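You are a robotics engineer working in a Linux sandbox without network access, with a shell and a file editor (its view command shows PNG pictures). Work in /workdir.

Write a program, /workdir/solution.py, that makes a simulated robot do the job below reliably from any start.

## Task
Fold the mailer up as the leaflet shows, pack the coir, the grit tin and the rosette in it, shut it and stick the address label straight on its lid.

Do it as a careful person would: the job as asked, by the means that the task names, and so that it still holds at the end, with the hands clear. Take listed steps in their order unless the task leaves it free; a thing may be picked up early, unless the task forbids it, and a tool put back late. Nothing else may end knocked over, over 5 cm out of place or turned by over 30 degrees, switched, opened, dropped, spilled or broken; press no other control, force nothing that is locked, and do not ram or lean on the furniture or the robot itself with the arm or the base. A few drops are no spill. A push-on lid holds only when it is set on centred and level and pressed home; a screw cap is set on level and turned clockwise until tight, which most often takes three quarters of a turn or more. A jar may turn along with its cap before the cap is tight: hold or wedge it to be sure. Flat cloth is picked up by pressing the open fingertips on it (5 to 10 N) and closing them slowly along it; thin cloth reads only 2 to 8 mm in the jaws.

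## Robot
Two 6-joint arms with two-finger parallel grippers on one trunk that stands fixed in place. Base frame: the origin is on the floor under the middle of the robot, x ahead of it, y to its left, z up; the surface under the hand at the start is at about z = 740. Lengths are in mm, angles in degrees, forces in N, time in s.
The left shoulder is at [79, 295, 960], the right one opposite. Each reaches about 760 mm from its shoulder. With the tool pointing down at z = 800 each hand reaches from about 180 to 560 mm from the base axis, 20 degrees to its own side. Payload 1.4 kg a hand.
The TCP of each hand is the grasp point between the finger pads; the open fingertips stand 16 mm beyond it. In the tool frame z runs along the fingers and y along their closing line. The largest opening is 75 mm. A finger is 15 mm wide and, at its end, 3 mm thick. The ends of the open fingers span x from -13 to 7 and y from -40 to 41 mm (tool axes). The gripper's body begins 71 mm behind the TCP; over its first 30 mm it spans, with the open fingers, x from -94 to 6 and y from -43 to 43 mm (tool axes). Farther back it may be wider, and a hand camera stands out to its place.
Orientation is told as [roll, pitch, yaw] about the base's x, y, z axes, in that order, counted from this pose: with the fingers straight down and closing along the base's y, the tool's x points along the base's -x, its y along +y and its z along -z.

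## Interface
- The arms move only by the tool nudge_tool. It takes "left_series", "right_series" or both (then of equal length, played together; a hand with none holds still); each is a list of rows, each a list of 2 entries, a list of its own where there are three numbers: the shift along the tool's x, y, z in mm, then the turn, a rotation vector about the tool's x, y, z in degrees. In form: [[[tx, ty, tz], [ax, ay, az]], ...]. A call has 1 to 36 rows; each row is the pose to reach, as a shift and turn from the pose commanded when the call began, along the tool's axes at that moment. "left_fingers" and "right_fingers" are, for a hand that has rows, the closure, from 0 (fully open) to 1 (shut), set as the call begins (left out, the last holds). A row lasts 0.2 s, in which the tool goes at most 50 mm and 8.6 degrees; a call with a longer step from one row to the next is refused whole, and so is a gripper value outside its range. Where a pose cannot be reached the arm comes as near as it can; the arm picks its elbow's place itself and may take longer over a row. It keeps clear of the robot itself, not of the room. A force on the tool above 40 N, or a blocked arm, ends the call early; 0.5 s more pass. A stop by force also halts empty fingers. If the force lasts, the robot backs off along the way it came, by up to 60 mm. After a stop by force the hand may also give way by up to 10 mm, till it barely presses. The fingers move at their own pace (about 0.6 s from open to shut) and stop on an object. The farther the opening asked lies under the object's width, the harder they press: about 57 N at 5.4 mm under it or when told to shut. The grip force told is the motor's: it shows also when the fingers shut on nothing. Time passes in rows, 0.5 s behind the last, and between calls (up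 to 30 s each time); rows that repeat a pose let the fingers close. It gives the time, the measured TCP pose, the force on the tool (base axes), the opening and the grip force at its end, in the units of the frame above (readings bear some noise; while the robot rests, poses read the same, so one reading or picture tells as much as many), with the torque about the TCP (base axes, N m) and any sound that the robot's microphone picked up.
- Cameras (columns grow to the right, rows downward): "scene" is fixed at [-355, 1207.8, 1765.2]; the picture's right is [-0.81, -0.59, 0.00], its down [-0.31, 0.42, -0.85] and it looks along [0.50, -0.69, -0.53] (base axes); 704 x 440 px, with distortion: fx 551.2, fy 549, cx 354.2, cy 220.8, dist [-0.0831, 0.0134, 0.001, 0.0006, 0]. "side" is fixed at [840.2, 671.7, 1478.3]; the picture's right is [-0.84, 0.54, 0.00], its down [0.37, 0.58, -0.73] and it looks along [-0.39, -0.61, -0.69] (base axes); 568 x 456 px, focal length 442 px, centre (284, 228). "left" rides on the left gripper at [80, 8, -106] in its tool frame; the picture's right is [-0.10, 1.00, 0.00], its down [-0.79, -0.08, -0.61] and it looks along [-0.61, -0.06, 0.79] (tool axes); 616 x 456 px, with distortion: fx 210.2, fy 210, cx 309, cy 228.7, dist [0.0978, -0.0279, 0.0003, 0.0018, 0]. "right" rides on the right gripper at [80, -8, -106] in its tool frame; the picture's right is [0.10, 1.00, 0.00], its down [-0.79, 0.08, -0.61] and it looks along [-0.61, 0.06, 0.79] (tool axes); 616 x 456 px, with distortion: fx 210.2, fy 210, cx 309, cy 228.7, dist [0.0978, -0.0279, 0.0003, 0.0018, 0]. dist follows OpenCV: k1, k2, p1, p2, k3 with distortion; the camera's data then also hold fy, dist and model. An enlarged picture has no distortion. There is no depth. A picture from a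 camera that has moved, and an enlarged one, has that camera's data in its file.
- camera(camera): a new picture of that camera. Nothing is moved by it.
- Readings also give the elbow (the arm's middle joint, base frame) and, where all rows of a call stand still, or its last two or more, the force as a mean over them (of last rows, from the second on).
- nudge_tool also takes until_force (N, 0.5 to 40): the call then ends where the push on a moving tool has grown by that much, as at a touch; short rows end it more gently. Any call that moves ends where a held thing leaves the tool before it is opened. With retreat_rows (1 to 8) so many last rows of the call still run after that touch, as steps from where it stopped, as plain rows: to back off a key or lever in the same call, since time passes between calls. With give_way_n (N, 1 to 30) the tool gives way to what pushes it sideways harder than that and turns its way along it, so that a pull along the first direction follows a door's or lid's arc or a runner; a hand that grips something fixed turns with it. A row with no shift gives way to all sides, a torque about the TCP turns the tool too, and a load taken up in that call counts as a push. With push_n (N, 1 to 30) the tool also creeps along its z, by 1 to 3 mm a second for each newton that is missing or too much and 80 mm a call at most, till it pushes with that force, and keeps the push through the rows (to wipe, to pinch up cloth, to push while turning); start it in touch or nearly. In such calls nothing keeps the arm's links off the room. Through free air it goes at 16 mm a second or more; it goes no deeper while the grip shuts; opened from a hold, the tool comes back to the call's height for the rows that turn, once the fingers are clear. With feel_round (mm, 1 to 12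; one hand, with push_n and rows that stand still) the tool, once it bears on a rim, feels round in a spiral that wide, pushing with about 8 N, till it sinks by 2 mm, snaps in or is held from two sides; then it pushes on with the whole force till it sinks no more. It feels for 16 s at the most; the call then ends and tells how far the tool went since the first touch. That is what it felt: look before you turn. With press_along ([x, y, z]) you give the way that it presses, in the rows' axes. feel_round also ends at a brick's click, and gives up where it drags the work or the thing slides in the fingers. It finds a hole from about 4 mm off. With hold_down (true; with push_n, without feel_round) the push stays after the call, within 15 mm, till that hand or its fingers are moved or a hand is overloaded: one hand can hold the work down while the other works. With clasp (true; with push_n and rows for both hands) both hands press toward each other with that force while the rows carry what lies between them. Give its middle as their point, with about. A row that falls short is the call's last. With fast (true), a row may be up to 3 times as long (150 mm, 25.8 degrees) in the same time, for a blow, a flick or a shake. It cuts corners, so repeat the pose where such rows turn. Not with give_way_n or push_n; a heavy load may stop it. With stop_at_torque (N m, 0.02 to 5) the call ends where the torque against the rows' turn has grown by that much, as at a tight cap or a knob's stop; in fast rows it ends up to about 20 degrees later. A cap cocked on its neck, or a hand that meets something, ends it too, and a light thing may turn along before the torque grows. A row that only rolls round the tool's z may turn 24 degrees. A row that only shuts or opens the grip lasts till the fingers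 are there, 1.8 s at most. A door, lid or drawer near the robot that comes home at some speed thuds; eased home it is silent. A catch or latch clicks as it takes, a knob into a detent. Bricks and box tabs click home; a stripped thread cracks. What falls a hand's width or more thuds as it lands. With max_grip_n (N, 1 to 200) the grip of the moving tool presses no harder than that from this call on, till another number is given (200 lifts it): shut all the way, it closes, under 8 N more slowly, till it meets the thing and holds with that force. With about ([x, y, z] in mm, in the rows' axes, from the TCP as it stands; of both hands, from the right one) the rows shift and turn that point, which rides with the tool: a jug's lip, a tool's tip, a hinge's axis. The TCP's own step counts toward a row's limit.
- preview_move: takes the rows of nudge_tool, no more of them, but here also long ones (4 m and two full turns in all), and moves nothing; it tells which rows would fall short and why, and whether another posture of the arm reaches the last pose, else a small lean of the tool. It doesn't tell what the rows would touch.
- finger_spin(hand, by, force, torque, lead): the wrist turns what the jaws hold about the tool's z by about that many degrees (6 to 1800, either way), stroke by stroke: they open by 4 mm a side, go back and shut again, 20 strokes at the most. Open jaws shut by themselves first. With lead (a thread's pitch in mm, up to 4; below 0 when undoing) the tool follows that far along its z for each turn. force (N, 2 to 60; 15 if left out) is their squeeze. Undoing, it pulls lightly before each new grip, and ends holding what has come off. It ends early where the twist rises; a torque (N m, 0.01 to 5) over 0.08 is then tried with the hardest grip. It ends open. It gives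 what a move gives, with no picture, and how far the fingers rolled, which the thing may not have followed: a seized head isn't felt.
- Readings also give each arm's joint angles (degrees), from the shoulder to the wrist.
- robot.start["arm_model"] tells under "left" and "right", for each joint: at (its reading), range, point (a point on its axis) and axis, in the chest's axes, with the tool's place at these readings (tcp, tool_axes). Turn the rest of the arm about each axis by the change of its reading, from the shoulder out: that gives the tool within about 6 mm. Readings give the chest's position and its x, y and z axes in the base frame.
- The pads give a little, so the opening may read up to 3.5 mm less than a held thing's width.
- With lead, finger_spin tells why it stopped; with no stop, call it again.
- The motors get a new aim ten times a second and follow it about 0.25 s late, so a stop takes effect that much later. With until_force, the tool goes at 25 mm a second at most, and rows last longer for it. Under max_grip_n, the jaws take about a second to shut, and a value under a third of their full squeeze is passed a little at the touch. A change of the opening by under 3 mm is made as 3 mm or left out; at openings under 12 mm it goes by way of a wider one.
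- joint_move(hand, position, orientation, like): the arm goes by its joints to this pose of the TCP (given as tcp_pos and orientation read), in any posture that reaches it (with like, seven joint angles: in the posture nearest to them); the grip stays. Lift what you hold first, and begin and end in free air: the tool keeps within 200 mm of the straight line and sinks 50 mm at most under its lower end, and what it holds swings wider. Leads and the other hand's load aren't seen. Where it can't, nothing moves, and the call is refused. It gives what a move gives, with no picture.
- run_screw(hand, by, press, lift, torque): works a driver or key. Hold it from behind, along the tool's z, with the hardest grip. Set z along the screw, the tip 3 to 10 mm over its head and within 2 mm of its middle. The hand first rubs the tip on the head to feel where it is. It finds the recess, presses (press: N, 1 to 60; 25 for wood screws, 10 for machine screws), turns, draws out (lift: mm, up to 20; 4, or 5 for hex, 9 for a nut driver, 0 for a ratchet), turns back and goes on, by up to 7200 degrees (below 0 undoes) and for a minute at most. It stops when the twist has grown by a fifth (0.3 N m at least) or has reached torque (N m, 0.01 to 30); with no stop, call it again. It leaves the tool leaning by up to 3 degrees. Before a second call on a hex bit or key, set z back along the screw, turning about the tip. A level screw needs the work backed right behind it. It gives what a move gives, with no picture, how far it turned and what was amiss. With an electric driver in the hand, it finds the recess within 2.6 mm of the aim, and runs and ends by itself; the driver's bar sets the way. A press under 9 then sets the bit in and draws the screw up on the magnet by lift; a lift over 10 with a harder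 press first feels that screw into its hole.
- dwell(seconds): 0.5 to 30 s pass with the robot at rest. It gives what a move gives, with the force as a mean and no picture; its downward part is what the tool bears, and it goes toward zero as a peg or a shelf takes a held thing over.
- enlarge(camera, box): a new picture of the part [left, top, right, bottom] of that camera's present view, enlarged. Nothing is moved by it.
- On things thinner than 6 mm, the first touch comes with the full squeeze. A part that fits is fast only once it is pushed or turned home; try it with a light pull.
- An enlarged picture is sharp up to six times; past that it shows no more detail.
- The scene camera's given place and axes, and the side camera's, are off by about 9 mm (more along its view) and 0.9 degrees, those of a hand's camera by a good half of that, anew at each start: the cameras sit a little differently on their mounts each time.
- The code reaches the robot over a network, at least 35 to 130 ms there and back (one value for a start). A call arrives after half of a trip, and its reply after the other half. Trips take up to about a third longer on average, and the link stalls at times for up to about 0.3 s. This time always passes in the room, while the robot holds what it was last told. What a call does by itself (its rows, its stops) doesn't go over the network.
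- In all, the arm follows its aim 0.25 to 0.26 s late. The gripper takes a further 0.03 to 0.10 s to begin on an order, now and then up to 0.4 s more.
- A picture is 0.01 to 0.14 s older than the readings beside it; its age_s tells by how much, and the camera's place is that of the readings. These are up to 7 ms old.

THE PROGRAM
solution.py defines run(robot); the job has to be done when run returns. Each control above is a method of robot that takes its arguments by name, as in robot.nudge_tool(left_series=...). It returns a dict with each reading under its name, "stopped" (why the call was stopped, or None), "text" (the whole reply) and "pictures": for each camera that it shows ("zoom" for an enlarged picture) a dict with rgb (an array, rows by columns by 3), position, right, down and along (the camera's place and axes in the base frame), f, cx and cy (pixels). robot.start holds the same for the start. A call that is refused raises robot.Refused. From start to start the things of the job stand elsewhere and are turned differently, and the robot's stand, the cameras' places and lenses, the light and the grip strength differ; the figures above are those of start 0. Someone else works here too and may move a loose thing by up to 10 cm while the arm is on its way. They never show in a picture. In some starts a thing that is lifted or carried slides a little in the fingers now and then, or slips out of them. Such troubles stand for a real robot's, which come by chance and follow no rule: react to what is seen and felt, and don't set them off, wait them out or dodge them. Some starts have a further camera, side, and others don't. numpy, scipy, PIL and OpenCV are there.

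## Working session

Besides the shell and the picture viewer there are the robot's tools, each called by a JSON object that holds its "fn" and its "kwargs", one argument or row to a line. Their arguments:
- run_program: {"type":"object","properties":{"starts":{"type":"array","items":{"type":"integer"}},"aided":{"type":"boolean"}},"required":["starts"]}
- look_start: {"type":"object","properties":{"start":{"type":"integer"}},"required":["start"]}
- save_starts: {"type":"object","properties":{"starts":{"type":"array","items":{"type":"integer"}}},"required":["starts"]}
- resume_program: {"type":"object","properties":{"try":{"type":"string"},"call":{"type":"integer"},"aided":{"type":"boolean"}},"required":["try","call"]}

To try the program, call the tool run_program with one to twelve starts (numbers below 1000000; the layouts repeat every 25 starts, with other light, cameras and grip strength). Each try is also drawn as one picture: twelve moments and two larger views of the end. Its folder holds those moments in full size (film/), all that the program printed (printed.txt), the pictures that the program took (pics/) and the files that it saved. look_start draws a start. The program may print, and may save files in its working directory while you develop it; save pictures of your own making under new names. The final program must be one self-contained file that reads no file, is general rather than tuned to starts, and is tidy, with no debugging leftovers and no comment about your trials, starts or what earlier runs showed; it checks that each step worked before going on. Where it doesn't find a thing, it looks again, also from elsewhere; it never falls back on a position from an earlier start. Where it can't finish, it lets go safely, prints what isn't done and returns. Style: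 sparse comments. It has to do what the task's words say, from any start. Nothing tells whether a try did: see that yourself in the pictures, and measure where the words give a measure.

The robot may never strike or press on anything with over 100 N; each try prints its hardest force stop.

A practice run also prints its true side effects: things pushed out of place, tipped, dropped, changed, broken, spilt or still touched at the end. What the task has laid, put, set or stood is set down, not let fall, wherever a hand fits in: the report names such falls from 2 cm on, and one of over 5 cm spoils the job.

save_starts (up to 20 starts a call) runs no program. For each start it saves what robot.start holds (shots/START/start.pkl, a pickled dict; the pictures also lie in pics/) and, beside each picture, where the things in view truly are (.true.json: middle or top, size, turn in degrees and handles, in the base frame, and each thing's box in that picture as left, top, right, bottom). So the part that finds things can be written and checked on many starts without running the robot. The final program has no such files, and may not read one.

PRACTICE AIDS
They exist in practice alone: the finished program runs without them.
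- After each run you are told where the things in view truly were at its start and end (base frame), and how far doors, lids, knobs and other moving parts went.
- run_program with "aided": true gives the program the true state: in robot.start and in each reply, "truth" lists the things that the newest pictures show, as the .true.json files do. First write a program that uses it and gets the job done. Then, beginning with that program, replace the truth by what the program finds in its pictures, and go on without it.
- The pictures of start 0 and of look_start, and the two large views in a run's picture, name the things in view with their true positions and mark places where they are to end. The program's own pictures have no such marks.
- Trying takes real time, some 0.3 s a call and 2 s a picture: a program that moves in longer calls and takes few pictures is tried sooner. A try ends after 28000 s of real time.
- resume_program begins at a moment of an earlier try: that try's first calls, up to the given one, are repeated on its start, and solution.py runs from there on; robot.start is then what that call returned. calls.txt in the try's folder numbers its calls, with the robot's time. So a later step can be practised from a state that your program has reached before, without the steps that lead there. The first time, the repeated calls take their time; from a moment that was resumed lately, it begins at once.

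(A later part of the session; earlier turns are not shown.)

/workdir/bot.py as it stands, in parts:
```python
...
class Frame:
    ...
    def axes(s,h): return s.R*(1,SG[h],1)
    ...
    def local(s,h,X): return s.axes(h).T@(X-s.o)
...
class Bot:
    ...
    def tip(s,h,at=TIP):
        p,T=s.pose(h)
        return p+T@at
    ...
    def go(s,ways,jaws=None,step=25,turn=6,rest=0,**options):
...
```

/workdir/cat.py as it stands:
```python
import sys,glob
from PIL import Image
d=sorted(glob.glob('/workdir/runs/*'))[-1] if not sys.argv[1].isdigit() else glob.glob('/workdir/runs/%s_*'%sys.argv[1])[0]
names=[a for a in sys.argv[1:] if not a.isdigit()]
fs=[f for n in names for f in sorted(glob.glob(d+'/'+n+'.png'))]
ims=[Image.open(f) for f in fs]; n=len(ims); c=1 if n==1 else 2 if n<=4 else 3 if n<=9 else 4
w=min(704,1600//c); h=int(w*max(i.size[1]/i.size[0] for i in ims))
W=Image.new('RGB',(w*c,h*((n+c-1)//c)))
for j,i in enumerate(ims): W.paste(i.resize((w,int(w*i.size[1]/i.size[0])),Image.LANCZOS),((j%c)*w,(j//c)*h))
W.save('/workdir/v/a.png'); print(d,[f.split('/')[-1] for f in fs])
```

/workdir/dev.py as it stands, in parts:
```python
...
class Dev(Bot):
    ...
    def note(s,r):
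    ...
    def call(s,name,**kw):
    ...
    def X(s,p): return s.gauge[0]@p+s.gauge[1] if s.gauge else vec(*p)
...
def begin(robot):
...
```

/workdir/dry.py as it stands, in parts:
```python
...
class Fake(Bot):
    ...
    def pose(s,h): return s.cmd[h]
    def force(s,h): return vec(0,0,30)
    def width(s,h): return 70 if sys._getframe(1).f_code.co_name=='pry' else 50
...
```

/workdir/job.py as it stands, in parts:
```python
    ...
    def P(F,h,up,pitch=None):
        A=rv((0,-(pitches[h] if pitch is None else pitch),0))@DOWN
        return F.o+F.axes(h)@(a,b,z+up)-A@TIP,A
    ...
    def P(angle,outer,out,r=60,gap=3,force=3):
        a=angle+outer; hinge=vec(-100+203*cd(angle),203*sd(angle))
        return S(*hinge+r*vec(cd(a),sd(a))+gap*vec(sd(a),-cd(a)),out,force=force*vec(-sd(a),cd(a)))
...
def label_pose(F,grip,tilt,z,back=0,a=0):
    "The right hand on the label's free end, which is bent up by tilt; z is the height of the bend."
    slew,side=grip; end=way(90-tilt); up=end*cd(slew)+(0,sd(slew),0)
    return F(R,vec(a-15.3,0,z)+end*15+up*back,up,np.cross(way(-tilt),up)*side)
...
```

```bash
cd /workdir && for n in 121 122 123 124 125 126 127 128 129 130 131 133 134 138 139; do f=$(ls runs/${n}_*/log.txt); echo "--- $f"; grep "label \[" $f | sed -e 's/True.*\[\([0-9]*\)\.0, \(-[0-9]*\)\.0\] M.*/fd \1 \2/' -e 's/False.*//' -e 's/\. / /g; s/\.\]/]/g; s/  */ /g; s/\.0//g' | cut -c1-125 | head -12; done
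```

```text
--- runs/121_start15/log.txt
--- runs/122_start15/log.txt
near [-77 0 128] F [-4 -0 -2] w45.8 label [ 0 0 75] -100 0 [814, 816] [100, 92, 0] True [412, -327, 777]
in [-32 0 75] F [-3 -2 0] w45.8 label [ 0 0 75] -100 0 [814, 816] [100, 92, 0] True [412, -327, 777]
shut [-28 6 82] F [-6 -1 5] w0.3 label [ 1 1 86] -99 0 [814, 839] [100, 92, 0] True [412, -327, 777]
up [-30 1 87] F [ 12 -2 -10] w0.3 label [-2 0 87] -98 0 [814, 839] [100, 92, 0] True [409, -326, 777]
up [-44 1 90] F [ 6 -1 -20] w0.3 label [-19 -1 88] -97 0 [814, 841] [100, 92, 0] True [393, -320, 778]
up [-36 1 109] F [ 5 1 -20] w0.3 label [-13 -2 102] -96 11 [823, 861] [100, 92, 0] True [391, -319, 788]
up [-32 0 130] F [ 5 2 -22] w0.3 label [-12 -3 115] -95 24 [829, 881] [100, 92, 0] True [383, -316, 798]
up [-42 -1 150] F [ 3 1 -26] w0.3 label [-26 -5 125] -96 47 [828, 902] [100, 92, 0] True [348, -310, 810]
up [ 25 -3 180] F [-1 -0 4] w0.3 label [ 51 -6 162] -98 34 [875, 929] [100, 92, 0] True [396, -312, 799]
--- runs/123_start15/log.txt
near [-84 -0 121] F [-2 -1 1] w45.8 label [ 0 0 75] -100 0 [814, 816] True [412, -327, 777] 0
in [-30 1 77] F [-1 2 5] w45.8 label [ 0 0 75] -100 0 [814, 816] True [412, -327, 777] 0
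32 [-27 0 79] F [-0 1 -5] w32.5 label [ 0 0 75] -100 0 [814, 816] True [412, -327, 777] 0
26 [-30 1 77] F [ 2 3 -2] w25.9 label [ 0 0 75] -100 0 [814, 816] True [412, -327, 777] 0
20 [-31 -0 79] F [-1 -0 -6] w20.3 label [ 0 0 77] -100 0 [814, 820] True [412, -327, 777] 0
14 [-32 -0 79] F [-2 -1 -6] w14.7 label [ 0 0 79] -100 0 [814, 823] True [412, -327, 777] 0
shut [-29 1 86] F [-15 4 9] w0.3 label [ 0 1 85] -100 0 [814, 836] True [412, -327, 777] 0
(-24, 90, 50) [-27 1 89] F [-7 1 -1] w0.3 label [ 0 1 87] -100 0 [814, 840] True [412, -327, 777] 0
(-18, 95, 60) [-24 0 91] F [-5 -0 -3] w0.3 label [ 0 2 89] -100 0 [814, 843] True [412, -327, 777] 0
(-10, 100, 70) [-22 0 95] F [-8 1 -5] w0.3 label [ 0 2 90] -100 0 [814, 845] True [412, -327, 777] 0
(0, 106, 75) [-19 -0 100] F [-8 0 -6] w0.3 label [ 0 0 90] -100 0 [814, 846] True [412, -327, 777] 0
(10, 112, 80) [-13 -0 106] F [-12 1 -8] w0.3 label [ 2 1 92] -100 1 [816, 849] True [412, -327, 779] 1
--- runs/124_start15/log.txt
hard [-29 1 86] F [-18 3 11] w0.3 label [ 0 1 85] -100 0 [814, 836] True [412, -327, 777] 0
2 [-29 1 86] F [-12 5 13] w0.3 label [ 0 1 85] -100 0 [814, 836] True [412, -327, 777] 0
4 [-30 2 86] F [-11 5 13] w0.3 label [ 0 1 85] -100 0 [814, 836] True [412, -327, 777] 0
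6 [-30 1 85] F [-11 4 14] w0.3 label [ 0 1 85] -100 0 [814, 835] True [412, -327, 777] 0
8 [-30 2 85] F [-7 4 11] w0.3 label [ 0 1 85] -100 0 [814, 835] True [412, -327, 777] 0
10 [-30 1 84] F [-15 4 16] w0.3 label [ 0 1 85] -100 0 [814, 835] True [412, -327, 777] 0
12 [-30 1 84] F [-11 4 10] w0.3 label [ 0 1 85] -100 0 [814, 835] True [412, -327, 777] 0
14 [-30 1 84] F [-12 5 8] w0.3 label [ 0 1 84] -100 0 [814, 835] True [412, -327, 777] 0
17 [-30 1 83] F [-12 4 11] w0.3 label [ 0 1 84] -100 0 [814, 835] True [412, -327, 777] 0
20 [-30 1 83] F [-10 3 7] w0.3 label [ 0 1 85] -100 0 [814, 835] True [412, -327, 777] 0
--- runs/125_start13/log.txt
--- runs/126_start13/log.txt
near [-65 -3 86] F [2 1 5] w40.2 label [ 0 0 75] -79 0 [814, 816] True [539, -282, 777] 0
in [-55 1 90] F [-0 0 4] w40.2 label [ 0 0 75] -79 0 [814, 816] True [539, -282, 777] 0
16 [-49 -0 88] F [-2 -2 4] w16 label [ 0 0 75] -79 0 [814, 816] True [539, -282, 777] 0
shut [-44 -0 90] F [-1 -1 5] w0 label [ 0 0 75] -79 0 [814, 816] True [539, -282, 777] 0
2 [-37 3 87] F [-1 0 4] w0 label [ 0 0 75] -79 0 [814, 816] True [539, -282, 777] 0
4 [-36 1 86] F [-1 -0 4] w0 label [ 0 0 75] -79 0 [814, 816] True [539, -282, 777] 0
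6 [-35 2 87] F [-2 -1 2] w0 label [ 0 0 75] -79 0 [814, 816] True [539, -282, 777] 0
8 [-34 2 87] F [-2 1 5] w0 label [ 0 0 75] -79 0 [814, 816] True [539, -282, 777] 0
10 [-35 4 86] F [1 0 4] w0 label [ 0 0 75] -79 0 [814, 816] True [539, -282, 777] 0
12 [-35 3 86] F [ 1 -0 4] w0 label [ 0 0 75] -79 0 [814, 816] True [539, -282, 777] 0
14 [-37 2 85] F [1 0 1] w0 label [ 0 0 75] -79 0 [814, 816] True [539, -282, 777] 0
17 [-40 4 84] F [-0 1 -4] w0 label [ 0 0 75] -79 0 [814, 816] True [539, -282, 777] 0
--- runs/127_start13/log.txt
near [-61 0 99] F [-2 1 4] w40.2 label [ 0 0 75] -79 0 [814, 816] True [539, -282, 777] 0
in [-29 -0 82] F [ 0 -2 4] w40.2 label [ 0 0 75] -79 0 [814, 816] True [539, -282, 777] 0
16 [-30 -0 81] F [ 0 -1 4] w16 label [ 0 0 79] -79 0 [814, 823] True [539, -282, 777] 0
shut [-30 -0 81] F [-1 -0 1] w0.4 label [ 0 0 82] -79 0 [814, 830] True [539, -282, 777] 0
2 [-31 -0 80] F [ 0 -1 5] w0.4 label [ 0 0 82] -79 0 [814, 829] True [539, -282, 777] 0
4 [-30 -1 79] F [ 0 -3 6] w0.4 label [ 0 0 82] -79 0 [814, 829] True [539, -282, 777] 0
6 [-31 -1 79] F [ 4 -2 4] w0.4 label [ 0 0 82] -79 0 [814, 829] True [539, -282, 777] 0
8 [-31 -1 79] F [ 8 -1 2] w0.4 label [ 0 0 82] -79 0 [814, 829] True [539, -282, 777] 0
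10 [-31 -1 79] F [ 8 -2 3] w0.4 label [ 0 0 81] -79 0 [814, 829] True [539, -282, 777] 0
12 [-32 -2 78] F [ 7 -3 3] w0.4 label [ 0 0 81] -79 0 [814, 828] True [539, -282, 777] 0
14 [-33 -2 78] F [ 7 -3 4] w0.4 label [-1 -0 81] -79 0 [814, 828] True [539, -282, 777] 0
17 [-33 -2 77] F [ 7 -4 4] w0.4 label [-1 -0 81] -79 0 [814, 828] True [539, -282, 777] 0
--- runs/128_start13/log.txt
4 [-30 0 81] F [ 5 -1 -6] w0.4 label [ 0 0 82] -79 0 [814, 830] True [539, -282, 777] 0
8 [-31 1 82] F [ 10 1 -10] w0.4 label [-1 -0 82] -79 0 [814, 830] True [538, -282, 777] 0
12 [-32 1 82] F [ 10 2 -11] w0.4 label [-2 -0 82] -79 0 [814, 831] True [537, -282, 777] 0
16 [-33 1 83] F [ 11 3 -13] w0.4 label [-4 0 83] -79 0 [814, 831] True [536, -283, 777] 0
20 [-36 1 83] F [ 8 3 -12] w0.4 label [-6 -0 83] -79 0 [814, 832] True [533, -283, 777] 0
25 [-38 1 84] F [ 8 1 -14] w0.4 label [-9 0 83] -79 0 [814, 832] True [530, -284, 777] 0
30 [-41 1 84] F [ 8 1 -15] w0.4 label [-12 -0 83] -80 0 [814, 833] True [527, -285, 777] 0
35 [-44 0 85] F [ 5 1 -20] w0.4 label [-15 -1 84] -80 0 [814, 833] True [524, -285, 777] 0
40 [-47 1 86] F [ 7 2 -21] w0.4 label [-18 -0 84] -80 0 [814, 834] True [521, -286, 777] 0
50 [-48 1 93] F [ 5 2 -22] w0.4 label [-20 0 90] -80 4 [819, 842] True [517, -287, 782] 4
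wait [-48 1 93] F [ 5 1 -19] w0.4 label [-20 0 91] -80 4 [819, 842] True [516, -287, 782] 4
--- runs/129_start13/log.txt
down10 [-31 0 79] F [-5 0 8] [-31 -1 -47] w0.4 label [ 0 0 81] -79 0 [814, 829] True [539, -282, 777] 0
down20 [-31 1 78] F [-2 0 9] [-11 -4 -17] w0.4 label [ 0 0 81] -79 0 [814, 828] True [539, -282, 777] 0
down30 [-31 2 77] F [-4 1 11] [-13 -10 -48] w0.4 label [ 0 0 80] -79 0 [814, 827] True [539, -282, 777] 0
down45 [-33 2 74] F [ 2 5 11] [ 4 -19 -36] w0.4 label [ 0 0 80] -79 0 [814, 825] True [539, -282, 777] 0
home [-30 -1 80] F [-7 -1 -0] [-22 -8 6] w0.4 label [ 0 0 82] -79 0 [814, 830] True [539, -282, 777] 0
roll5 [-30 -0 80] F [-11 1 8] [-86 -10 -18] w0.4 label [ 0 0 82] -79 0 [814, 829] True [539, -282, 777] 0
roll10 [-30 -1 80] F [-12 1 8] [-132 -19 -5] w0.4 label [ 0 0 81] -79 0 [814, 829] True [539, -282, 777] 0
roll20 [-30 -1 80] F [-11 1 7] [-143 -16 14] w3.1 label [-0 1 82] -79 0 [815, 829] True [539, -282, 778] 0
roll30 [-29 -0 83] F [-11 -1 7] [-160 -29 -3] w5.9 label [ 0 3 83] -79 2 [815, 830] True [540, -284, 780] 2
home [-28 -2 81] F [ 7 -2 -2] [26 -2 52] w0.4 label [ 1 -2 82] -81 0 [814, 830] True [541, -281, 777] 0
roll-5 [-28 -2 81] F [ 9 -0 -3] [81 10 21] w0.4 label [ 1 -2 82] -82 0 [814, 830] True [540, -282, 777] 0
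roll-10 [-28 -4 81] F [ 8 -1 -2] [120 15 0] w0.4 label [ 1 -3 83] -82 0 [814, 831] True [540, -282, 778] 0
--- runs/130_start15/log.txt
start [-42 -1 150] F [ 2 1 -26] w0.3 label [-26 -5 125] -96 47 [828, 902] True [348, -310, 810] 47 [740, 880]
1 [-42 -1 150] F [ 8 3 -15] w0.3 label [-26 -5 125] -96 47 [828, 902] True [348, -310, 810] 47 [740, 881]
2 [-39 -2 151] F [ 6 1 -12] w0.3 label [-22 -5 125] -96 49 [828, 902] True [350, -310, 811] 49 [740, 882]
3 [-35 -2 151] F [ 5 2 -10] w0.3 label [-19 -5 125] -96 50 [827, 902] True [352, -310, 811] 50 [740, 882]
4 [-33 -1 150] F [ 4 5 -5] w0.3 label [-16 -6 124] -96 52 [826, 902] True [353, -310, 811] 52 [740, 882]
5 [ 2 -2 180] F [4 2 1] w0.3 label [ 22 -6 156] -97 48 [861, 931] True [300, -306, 777] 0 [740, 815]
6 [ 6 -2 182] F [-1 1 3] w0.3 label [ 27 -5 159] -98 46 [865, 933] True [300, -306, 777] 0 [740, 815]
7 [ 7 -2 181] F [-1 0 3] w0.3 label [ 30 -5 159] -98 45 [865, 932] True [300, -306, 777] 0 [740, 815]
8 [ 11 -2 181] F [-1 -0 3] w0.3 label [ 33 -5 159] -98 43 [866, 931] True [300, -306, 777] 0 [740, 815]
9 [ 12 -2 181] F [-1 -1 3] w0.3 label [ 36 -5 160] -97 42 [868, 932] True [300, -306, 777] 0 [740, 815]
10 [ 15 -2 181] F [-0 -0 3] w0.3 label [ 39 -4 160] -98 41 [869, 932] True [300, -306, 777] 0 [740, 815]
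11 [ 18 -2 181] F [-1 -0 4] w0.3 label [ 42 -5 161] -97 40 [871, 932] True [300, -306, 777] 0 [740, 815]
--- runs/131_start13/log.txt
near [-55 18 95] th 28.2 F [ 2 0 -3] w40.2 label [ 0 0 75] -79 0 [814, 816] True [539, -282, 777] 0
in [-28 -0 82] th 27.9 F [-4 1 4] w40.2 label [ 0 0 75] -79 0 [814, 816] True [539, -282, 777] 0
shut [-29 0 81] th 27.6 F [-5 1 2] w0.4 label [ 0 0 82] -79 0 [814, 830] True [539, -282, 777] 0
28 [-29 -0 81] th 27 F [ 8 -4 0] w0.4 label [ 0 0 82] -79 0 [814, 830] True [539, -282, 777] 0
25 [-30 -0 79] th 24.9 F [ 3 -2 3] w0.4 label [-1 -0 81] -79 0 [814, 829] True [539, -282, 777] 0
22 [-30 -1 79] th 22.2 F [ 3 -2 4] w0.4 label [-1 -0 81] -79 0 [814, 828] True [539, -282, 777] 0
20 [-30 -1 79] th 20.6 F [ 4 -2 3] w0.4 label [-1 -0 81] -79 0 [814, 827] True [539, -282, 777] 0
18 [-30 -0 79] th 18.7 F [ 3 -1 4] w0.4 label [-1 -0 80] -79 0 [814, 826] True [539, -282, 777] 0
16 [-33 -5 80] th 16.2 F [ 1 -1 5] w0.4 label [-4 -5 81] -78 3 [815, 827] True [539, -282, 777] 0
14 [-35 -6 79] th 14.1 F [ 0 -1 4] w0.4 label [-5 -6 80] -78 2 [815, 825] True [539, -282, 777] 0
12 [-35 -7 79] th 12.3 F [ 0 -1 4] w0.4 label [-6 -7 79] -78 2 [815, 824] True [539, -282, 777] 0
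10 [-35 -7 77] th 9.8 F [-0 -1 4] w0.4 label [-6 -7 78] -78 0 [815, 821] True [539, -282, 777] 0
--- runs/133_start13/log.txt
--- runs/134_start13/log.txt
--- runs/138_start15/log.txt
35 [-36 -1 162] th 34.8 F [ 1 5 -3] w0.3 label [ -8 -2 154] -99 13 [877, 911] fd 406 -318
15 [-39 -1 154] th 15.4 F [ 1 -0 1] w0.3 label [ -9 -1 150] -100 8 [882, 898] fd 406 -318
50 [-32 -1 163] th 49 F [ 0 2 -3] w0.3 label [ -9 -1 150] -98 25 [864, 916] fd 406 -318
35 [-37 -1 161] th 36.2 F [ 0 -1 2] w0.3 label [-10 1 154] -99 12 [877, 911] fd 406 -318
later [-37 -1 160] th 36 F [ 0 -1 2] w0.3 label [-10 1 153] -99 13 [876, 910] fd 406 -318
--- runs/139_start15/log.txt
over [-14 -1 144] th 36.1 F [-1 -6 -0] w0.3 label [ 14 3 135] -63 13 [858, 893] fd 406 -318
36 [-15 -2 118] th 36.5 F [-1 -5 3] w0.3 label [ 13 2 110] -63 13 [832, 868] fd 406 -318
31.5 [-17 -1 114] th 36.8 F [0 0 2] w0.3 label [ 12 3 106] -63 13 [828, 863] fd 406 -318
27 [-20 -1 109] th 37 F [1 1 1] w0.3 label [ 8 3 101] -63 13 [823, 858] fd 406 -318
22.5 [-22 -0 107] th 36.5 F [1 2 3] w0.3 label [ 7 3 98] -63 14 [820, 856] fd 406 -318
held [ 26 -11 72] th 35.7 F [ 3 -1 14] w0 label [ 3 1 94] -63 52 [810, 858] fd 406 -318
open [-19 -2 109] th 33.9 F [ 2 -0 4] w12.2 label [ 6 2 96] -62 46 [810, 861] fd 406 -318
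5 [-23 -5 109] th 35.4 F [ 1 -10 2] w12.2 label [ 3 3 94] -62 40 [810, 857] fd 406 -318
10 [-25 -9 111] th 35.6 F [ -0 -11 3] w12.2 label [ 3 3 93] -62 38 [810, 857] fd 406 -318
15 [-28 -13 112] th 35.6 F [ 0 -11 3] w12.2 label [ 3 3 92] -62 34 [810, 855] fd 406 -318
22 [-30 -19 115] th 35.5 F [ 0 -12 3] w12.2 label [ 3 4 92] -62 32 [810, 853] fd 406 -318
40 [-40 -33 121] th 35.5 F [ 0 -4 1] w12.2 label [-6 2 76] -63 10 [810, 823] fd 406 -318
```

```bash
cd /workdir && cp solution.py solution_play.py && cat > solution.py <<'E'
import sys; sys.path.insert(0,'/workdir')
from dev import *
from job import *
def run(robot):
    B=begin(robot); t=B.th['address label']; F=Frame(*B.X(t['centre'])[:2],t['yaw']+90); grip=(30,1); P=lambda *v: label_pose(F,grip,*v)
    def s(tag):
        t=B.th['address label']; f=B.th['label feeder']; n=F.R.T@B.pose(R)[1][:,1]; n*=np.sign(n[2]); rel=rv(-UP*(f['yaw']+90))@(vec(*t['centre'])-f['centre'])
        print(tag,F.local(R,B.tip(R)).round(),'th %.0f roll %.0f'%tuple(np.degrees(np.arctan(n[:2]/n[2]))),'F',(F.axes(R).T@B.force(R)).round(),'w%.1f'%B.width(R),'rel',rel.round(),t['tilt'],t['foot_top_z'],f['centre'])
    B.call=lambda name,**kw: (lambda r:(B.note(r),r)[1])(Bot.call(B,name,**kw))
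    s('start')
    for v in [(12,75),(12,80),(12,85),(8,85),(4,85),(0,85),(0,90),(0,95),(5,90),(10,90),(15,90),(20,90),(25,90),(20,85),(15,85),(10,85),(5,80,3),(0,80,3),(0,75,5),(-3,75,5)]:
        B.go({R:P(*v)},step=10,rest=3); s(v)
E
ls runs/130_start15 runs/131_start13; grep -n "def run" -A22 runs/131_start13/solution.py 2>/dev/null | head -40
```

```text
runs/130_start15:
b1.png
b2.png
b3.png
b4.png
b5.png
b6.png
b7.png
b8.png
b9.png
ba.png
bb.png
bc.png
bd.png
be.png
calls.txt
film
film.png
log.txt
pics
printed.txt
solution.py

runs/131_start13:
a1.png
a2.png
b0.png
b1.png
b2.png
b3.png
b4.png
b5.png
b6.png
b7.png
b8.png
b9.png
calls.txt
film
film.png
log.txt
pics
printed.txt
solution.py
5:def run(robot):
6-    B=begin(robot); M=B.truth()
7-    t=B.th['address label']; c=B.X(t['centre']); F=Frame(c[0],c[1],t['yaw']+90+logR(B.gauge[0])[2]); B.F=F
8-    def s(tag,z=None):
9-        t=B.th['address label']; f=B.th['label feeder']; n=F.R.T@B.pose(R)[1][:,1]; print(tag,F.local(R,B.tip(R)).round(),'th %.1f'%np.degrees(np.arctan(n[0]/n[2])),'F',B.force(R).round(),'w%.1f'%B.width(R),'label',F.local(R,B.X(t['centre'])).round(),t['yaw'],t['tilt'],t['foot_top_z'],'address label' in B.fresh,f['centre'],f['tilt'])
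10-        if z: B.pic(R,z)
11-    P=lambda th,back=0,pull=0: pinch(F,th,30,1,back,pull)
12-    B.travel({R:lifted(P(30,50),40)},{R:40}); B.travel({R:P(28,35)}); B.settle(R); s('near')
13-    B.go({R:P(28)},step=10,rest=1); B.settle(R); s('in','a1')
14-    B.go({R:P(28)},{R:16},rest=2); B.go({R:P(28)},{R:0},rest=5); s('shut','a2')
15-    mark(B,'pinched')
16-    for i,th in enumerate((28,25,22,20,18,16,14,12,10,8)):
17-        B.go({R:lead(R,P(th),F.R@(-8,0,1),TIP)},step=4,turn=4,rest=3); s(th,"b%d"%i)
18-    for f in (10,13,16):
19-        B.go({R:lead(R,P(8),F.R@(-f,0,1),TIP)},step=4,turn=4,rest=3); s(f)
20-    mark(B,'peeled')
```

{"fn": "resume_program", "kwargs": {
  "try": "158_start13",
  "call": 462,
  "aided": true
}}

```text
start 13: the program ran to its end; ended at 830 s after 20 calls; force stops 0; side effects: parcel label is still touched; picture: runs/159_start13/film.png
truly, at the start (base frame, mm): mailer middle [409.0, 68.0, 741.0], turned -92.0 degrees; coir middle [368.0, 440.0, 760.0], turned 103.0 degrees; mailer inside top [413.0, 68.0, 743.0], turned -92.0 degrees; grit tin middle [451.0, 459.0, 760.0], turned 103.0 degrees; rosette middle [533.0, 477.0, 766.0], turned 103.0 degrees; address label middle [503.0, -289.0, 815.0], turned -79.0 degrees; label feeder middle [539.0, -282.0, 777.0], turned -79.0 degrees; mailer right inner wall middle [403.0, -145.0, 741.0], turned to 0.0 degrees (shut 90.0, open 0.0); goods board middle [451.0, 459.0, 744.0], turned 103.0 degrees; mailer right wall top middle [404.0, -107.0, 741.0], turned to 0.0 degrees (shut 90.0, open 0.0); mailer right front ear middle [308.0, -58.0, 741.0], turned to -0.0 degrees (shut 90.0, open 0.0); mailer right outer wall middle [405.0, -70.0, 741.0], turned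 to 0.0 degrees (shut 90.0, open 0.0); mailer right back ear middle [502.0, -63.0, 741.0], turned to 0.0 degrees (shut 90.0, open 0.0); mailer left inner wall middle [415.0, 281.0, 741.0], turned to 0.0 degrees (shut 90.0, open 0.0)
truly, at the end (base frame, mm): address label middle [503.0, -290.0, 818.0], turned -79.0 degrees; label feeder middle [538.0, -283.0, 778.0], turned -79.0 degrees; mailer right wall top middle [395.0, -95.0, 811.0], turned to 86.3 degrees (shut 90.0, open 0.0); mailer right outer wall middle [395.0, -98.0, 776.0], turned to 89.6 degrees (shut 90.0, open 0.0); mailer right inner wall middle [395.0, -91.0, 777.0], turned to 93.1 degrees (shut 90.0, open 0.0); mailer right lid wing middle [395.0, -87.0, 782.0], turned to 89.2 degrees (shut 90.0, open 0.0); mailer left wall top middle [398.0, 105.0, 811.0], turned to 82.7 degrees (shut 90.0, open 0.0); mailer left outer wall middle [398.0, 109.0, 776.0], turned to 89.6 degrees (shut 90.0, open 0.0); mailer left inner wall middle [398.0, 102.0, 777.0], turned to 96.7 degrees (shut 90.0, open 0.0); mailer left lid wing middle [398.0, 97.0, 782.0], turned to 89.2 degrees (shut 90.0, open 0.0); goods board middle [451.0, 459.0, 744.0], turned 103.0 degrees; mailer back wall middle [460.0, 4.0, 776.0], turned to 91.1 degrees (shut 90.0, open 0.0); mailer lid middle [397.0, 5.0, 808.0], turned to 91.0 degrees (shut 90.0, open 0.0); mailer front wall middle [332.0, 6.0, 776.0], turned to 89.3 degrees (shut 90.0, open 0.0); mailer tuck flap middle [336.0, 6.0, 775.0], turned to 91.0 degrees (shut 90.0, open 0.0)
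truly, parts that move: mailer right inner wall turns from 90 (shut) to 0 (open) degrees: 0 at the start, 0 to 93.1 on the way, 93.1 at the end; mailer right wall top turns from 90 (shut) to 0 (open) degrees: 0 at the start, 0 to 86.3 on the way, 86.3 at the end; mailer right front ear turns from 90 (shut) to 0 (open) degrees: -0 at the start, -0 to -0 on the way, -0 at the end; mailer right outer wall turns from 90 (shut) to 0 (open) degrees: 0 at the start, 0 to 89.6 on the way, 89.6 at the end; mailer right back ear turns from 90 (shut) to 0 (open) degrees: 0 at the start, 0 to 0 on the way, 0 at the end; mailer left inner wall turns from 90 (shut) to 0 (open) degrees: 0 at the start, 0 to 96.7 on the way, 96.7 at the end; mailer left wall top turns from 90 (shut) to 0 (open) degrees: 82.7 at the start, 82.7 to 82.7 on the way, 82.7 at the end; mailer left outer wall turns from 90 (shut) to 0 (open) degrees: 89.6 at the start, 89.6 to 89.6 on the way, 89.6 at the end
```

```bash
cd /workdir && ./lg
```

```text
older /workdir/ck/787.8_347.0_223.3.pkl
start [-33.   1.  79.] th 12 roll 1 F [1. 2. 3.] w0.4 rel [-37.  -0.  41.] 0 [814.0, 822.0] [539.0, -282.0, 777.0]
(12, 75) [-32.  -1.  79.] th 12 roll 0 F [1. 3. 3.] w0.4 rel [-37.  -0.  41.] 0 [814.0, 822.0] [539.0, -282.0, 777.0]
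(12, 80) [-32.  -1.  80.] th 12 roll 0 F [ 3.  2. -9.] w0.4 rel [-37.  -0.  41.] 0 [814.0, 822.0] [539.0, -282.0, 777.0]
(12, 85) [-32.  -0.  80.] th 13 roll 0 F [  3.   2. -12.] w0.4 rel [-37.  -0.  41.] 0 [814.0, 823.0] [539.0, -282.0, 777.0]
(8, 85) [-32.  -1.  79.] th 9 roll 0 F [-2.  1.  1.] w0.4 rel [-37.  -0.  40.] 0 [814.0, 821.0] [539.0, -282.0, 777.0]
(4, 85) [-32.  -0.  79.] th 7 roll 0 F [-6. -2.  2.] w0.4 rel [-37.  -0.  40.] 0 [814.0, 819.0] [539.0, -282.0, 777.0]
(0, 85) [-32.  -0.  79.] th 7 roll 0 F [-5. -2.  1.] w0.4 rel [-37.  -0.  40.] 0 [814.0, 819.0] [539.0, -282.0, 777.0]
(0, 90) [-32.   1.  79.] th 6 roll 0 F [-5. -4. -7.] w0.4 rel [-37.  -0.  40.] 0 [814.0, 819.0] [539.0, -282.0, 777.0]
(0, 95) [-32.   1.  80.] th 7 roll 0 F [ -5.  -3. -12.] w0.4 rel [-37.  -0.  40.] 0 [814.0, 819.0] [539.0, -282.0, 777.0]
(5, 90) [-29.   1.  86.] th 7 roll 0 F [  3.   1. -18.] w0.4 rel [-35.  -0.  41.] 3 [817.0, 825.0] [540.0, -282.0, 780.0]
(10, 90) [-29.   1.  87.] th 11 roll 0 F [  4.  -1. -19.] w0.4 rel [-35.  -0.  42.] 3 [817.0, 827.0] [540.0, -281.0, 780.0]
(15, 90) [-30.   1.  86.] th 17 roll 0 F [  3.  -2. -18.] w0.4 rel [-36.  -0.  43.] 2 [817.0, 828.0] [539.0, -281.0, 779.0]
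(20, 90) [-32.   1.  84.] th 22 roll 0 F [  1.  -3. -18.] w0.4 rel [-36.   1.  43.] 0 [814.0, 828.0] [538.0, -282.0, 778.0]
(25, 90) [-32.   1.  85.] th 28 roll 1 F [  5.  -2. -19.] w0.4 rel [-38.   0.  45.] 0 [814.0, 830.0] [538.0, -282.0, 777.0]
(20, 85) [-33.   1.  83.] th 23 roll 0 F [-4. -1. -3.] w0.4 rel [-38.   0.  44.] 0 [814.0, 828.0] [538.0, -282.0, 777.0]
(15, 85) [-32.  -1.  84.] th 17 roll 0 F [-4.  1. -3.] w0.4 rel [-36.  -0.  43.] 1 [816.0, 827.0] [538.0, -282.0, 779.0]
(10, 85) [-31.  -0.  84.] th 11 roll 0 F [-7. -2. -2.] w0.4 rel [-37.  -0.  42.] 2 [816.0, 825.0] [539.0, -282.0, 779.0]
(5, 80, 3) [-33.   1.  80.] th 7 roll 0 F [-6. -4. -2.] w0.4 rel [-37.  -0.  40.] 0 [815.0, 821.0] [538.0, -282.0, 778.0]
(0, 80, 3) [-33.   1.  80.] th 7 roll 0 F [-4. -2. -4.] w0.4 rel [-37.  -0.  40.] 0 [815.0, 821.0] [538.0, -282.0, 778.0]
(0, 75, 5) [-34.   2.  80.] th 7 roll 0 F [-5. -4. -2.] w0.4 rel [-37.  -0.  39.] 0 [815.0, 820.0] [538.0, -282.0, 778.0]
(-3, 75, 5) [-33.   2.  81.] th 7 roll 0 F [-6. -3. -2.] w0.4 rel [-36.  -0.  40.] 1 [816.0, 821.0] [538.0, -283.0, 778.0]
482 830.2 s nudge_tool
```

```bash
cd /workdir && sed -n 5,30p runs/130_start15/solution.py; grep -n "def pinch" -A6 steps.py job_old.py | head -20; cat runs/130_start15/log.txt | cut -c1-200 | head -14; python3 cat.py 131 'b[3-6]'
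```

```text
    sys.stdout=open('log.txt','w',buffering=1)
    B=pickle.load(open(glob.glob('/workdir/ck/724.*')[0],'rb')); B.robot=robot; B.last=robot.start; B.note(robot.start)
    c=B.X((375,-320,815)); F=Frame(c[0],c[1],-10)
    def s(tag,z=None):
        t=B.th['address label']; f=B.th['label feeder']; print(tag,F.local(R,B.tip(R)).round(),'F',B.force(R).round(),'w%.1f'%B.width(R),'label',F.local(R,B.X(t['centre'])).round(),t['yaw'],t['tilt'],t['foot_top_z'],'address label' in B.fresh,f['centre'],f['tilt'],f['foot_top_z'])
        if z: B.pic(R,z)
    P=lambda a,z,e=50,back=0: F(R,(a-back*cd(e),0,z+back*sd(e)),vec(-cd(e),0,sd(e)),0)
    B.cmd[R]=P(-5,190); s('start')
    for i in range(1,15):
        B.go({R:P(-5+2.5*i,190,50-20*i/14)},step=15,rest=2); s(i,'b%x'%i)
steps.py:20:def pinch_wing(B,M,e=35):
steps.py-21-    s=lambda t: B.st(M,t,L,'left lid wing','lid','back wall')
steps.py-22-    G=lambda *a,**k: wing_pose(M,*a,**k)
steps.py-23-    B.go({L:[G(0,0,e,d=(0,34,70)),G(0,0,e,d=(0,32,3))]},{L:46},rest=1); B.settle({L:G(0,0,e,d=(0,32,0))}); s('set')
steps.py-24-    B.go({L:G(0,0,e)},step=8,rest=1); s('in')
steps.py-25-    B.go({L:G(0,0,e)},{L:0},rest=4); s('shut')
steps.py-26-def carry(B,M,ahead=80):
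start [-42.  -1. 150.] F [  2.   1. -26.] w0.3 label [-26.  -5. 125.] -96.0 47 [828.0, 902.0] True [348.0, -310.0, 810.0] 47 [740.0, 880.0]
1 [-42.  -1. 150.] F [  8.   3. -15.] w0.3 label [-26.  -5. 125.] -96.0 47 [828.0, 902.0] True [348.0, -310.0, 810.0] 47 [740.0, 881.0]
2 [-39.  -2. 151.] F [  6.   1. -12.] w0.3 label [-22.  -5. 125.] -96.0 49 [828.0, 902.0] True [350.0, -310.0, 811.0] 49 [740.0, 882.0]
3 [-35.  -2. 151.] F [  5.   2. -10.] w0.3 label [-19.  -5. 125.] -96.0 50 [827.0, 902.0] True [352.0, -310.0, 811.0] 50 [740.0, 882.0]
4 [-33.  -1. 150.] F [ 4.  5. -5.] w0.3 label [-16.  -6. 124.] -96.0 52 [826.0, 902.0] True [353.0, -310.0, 811.0] 52 [740.0, 882.0]
5 [  2.  -2. 180.] F [4. 2. 1.] w0.3 label [ 22.  -6. 156.] -97.0 48 [861.0, 931.0] True [300.0, -306.0, 777.0] 0 [740.0, 815.0]
6 [  6.  -2. 182.] F [-1.  1.  3.] w0.3 label [ 27.  -5. 159.] -98.0 46 [865.0, 933.0] True [300.0, -306.0, 777.0] 0 [740.0, 815.0]
7 [  7.  -2. 181.] F [-1.  0.  3.] w0.3 label [ 30.  -5. 159.] -98.0 45 [865.0, 932.0] True [300.0, -306.0, 777.0] 0 [740.0, 815.0]
8 [ 11.  -2. 181.] F [-1. -0.  3.] w0.3 label [ 33.  -5. 159.] -98.0 43 [866.0, 931.0] True [300.0, -306.0, 777.0] 0 [740.0, 815.0]
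9 [ 12.  -2. 181.] F [-1. -1.  3.] w0.3 label [ 36.  -5. 160.] -97.0 42 [868.0, 932.0] True [300.0, -306.0, 777.0] 0 [740.0, 815.0]
10 [ 15.  -2. 181.] F [-0. -0.  3.] w0.3 label [ 39.  -4. 160.] -98.0 41 [869.0, 932.0] True [300.0, -306.0, 777.0] 0 [740.0, 815.0]
11 [ 18.  -2. 181.] F [-1. -0.  4.] w0.3 label [ 42.  -5. 161.] -97.0 40 [871.0, 932.0] True [300.0, -306.0, 777.0] 0 [740.0, 815.0]
12 [ 20.  -2. 180.] F [-1. -1.  3.] w0.3 label [ 45.  -5. 160.] -98.0 38 [871.0, 930.0] True [300.0, -306.0, 777.0] 0 [740.0, 815.0]
13 [ 23.  -3. 180.] F [ 1. -0.  3.] w0.3 label [ 48.  -5. 160.] -98.0 37 [871.0, 929.0] True [300.0, -306.0, 777.0] 0 [740.0, 815.0]
/workdir/runs/131_start13 ['b3.png', 'b4.png', 'b5.png', 'b6.png']
```

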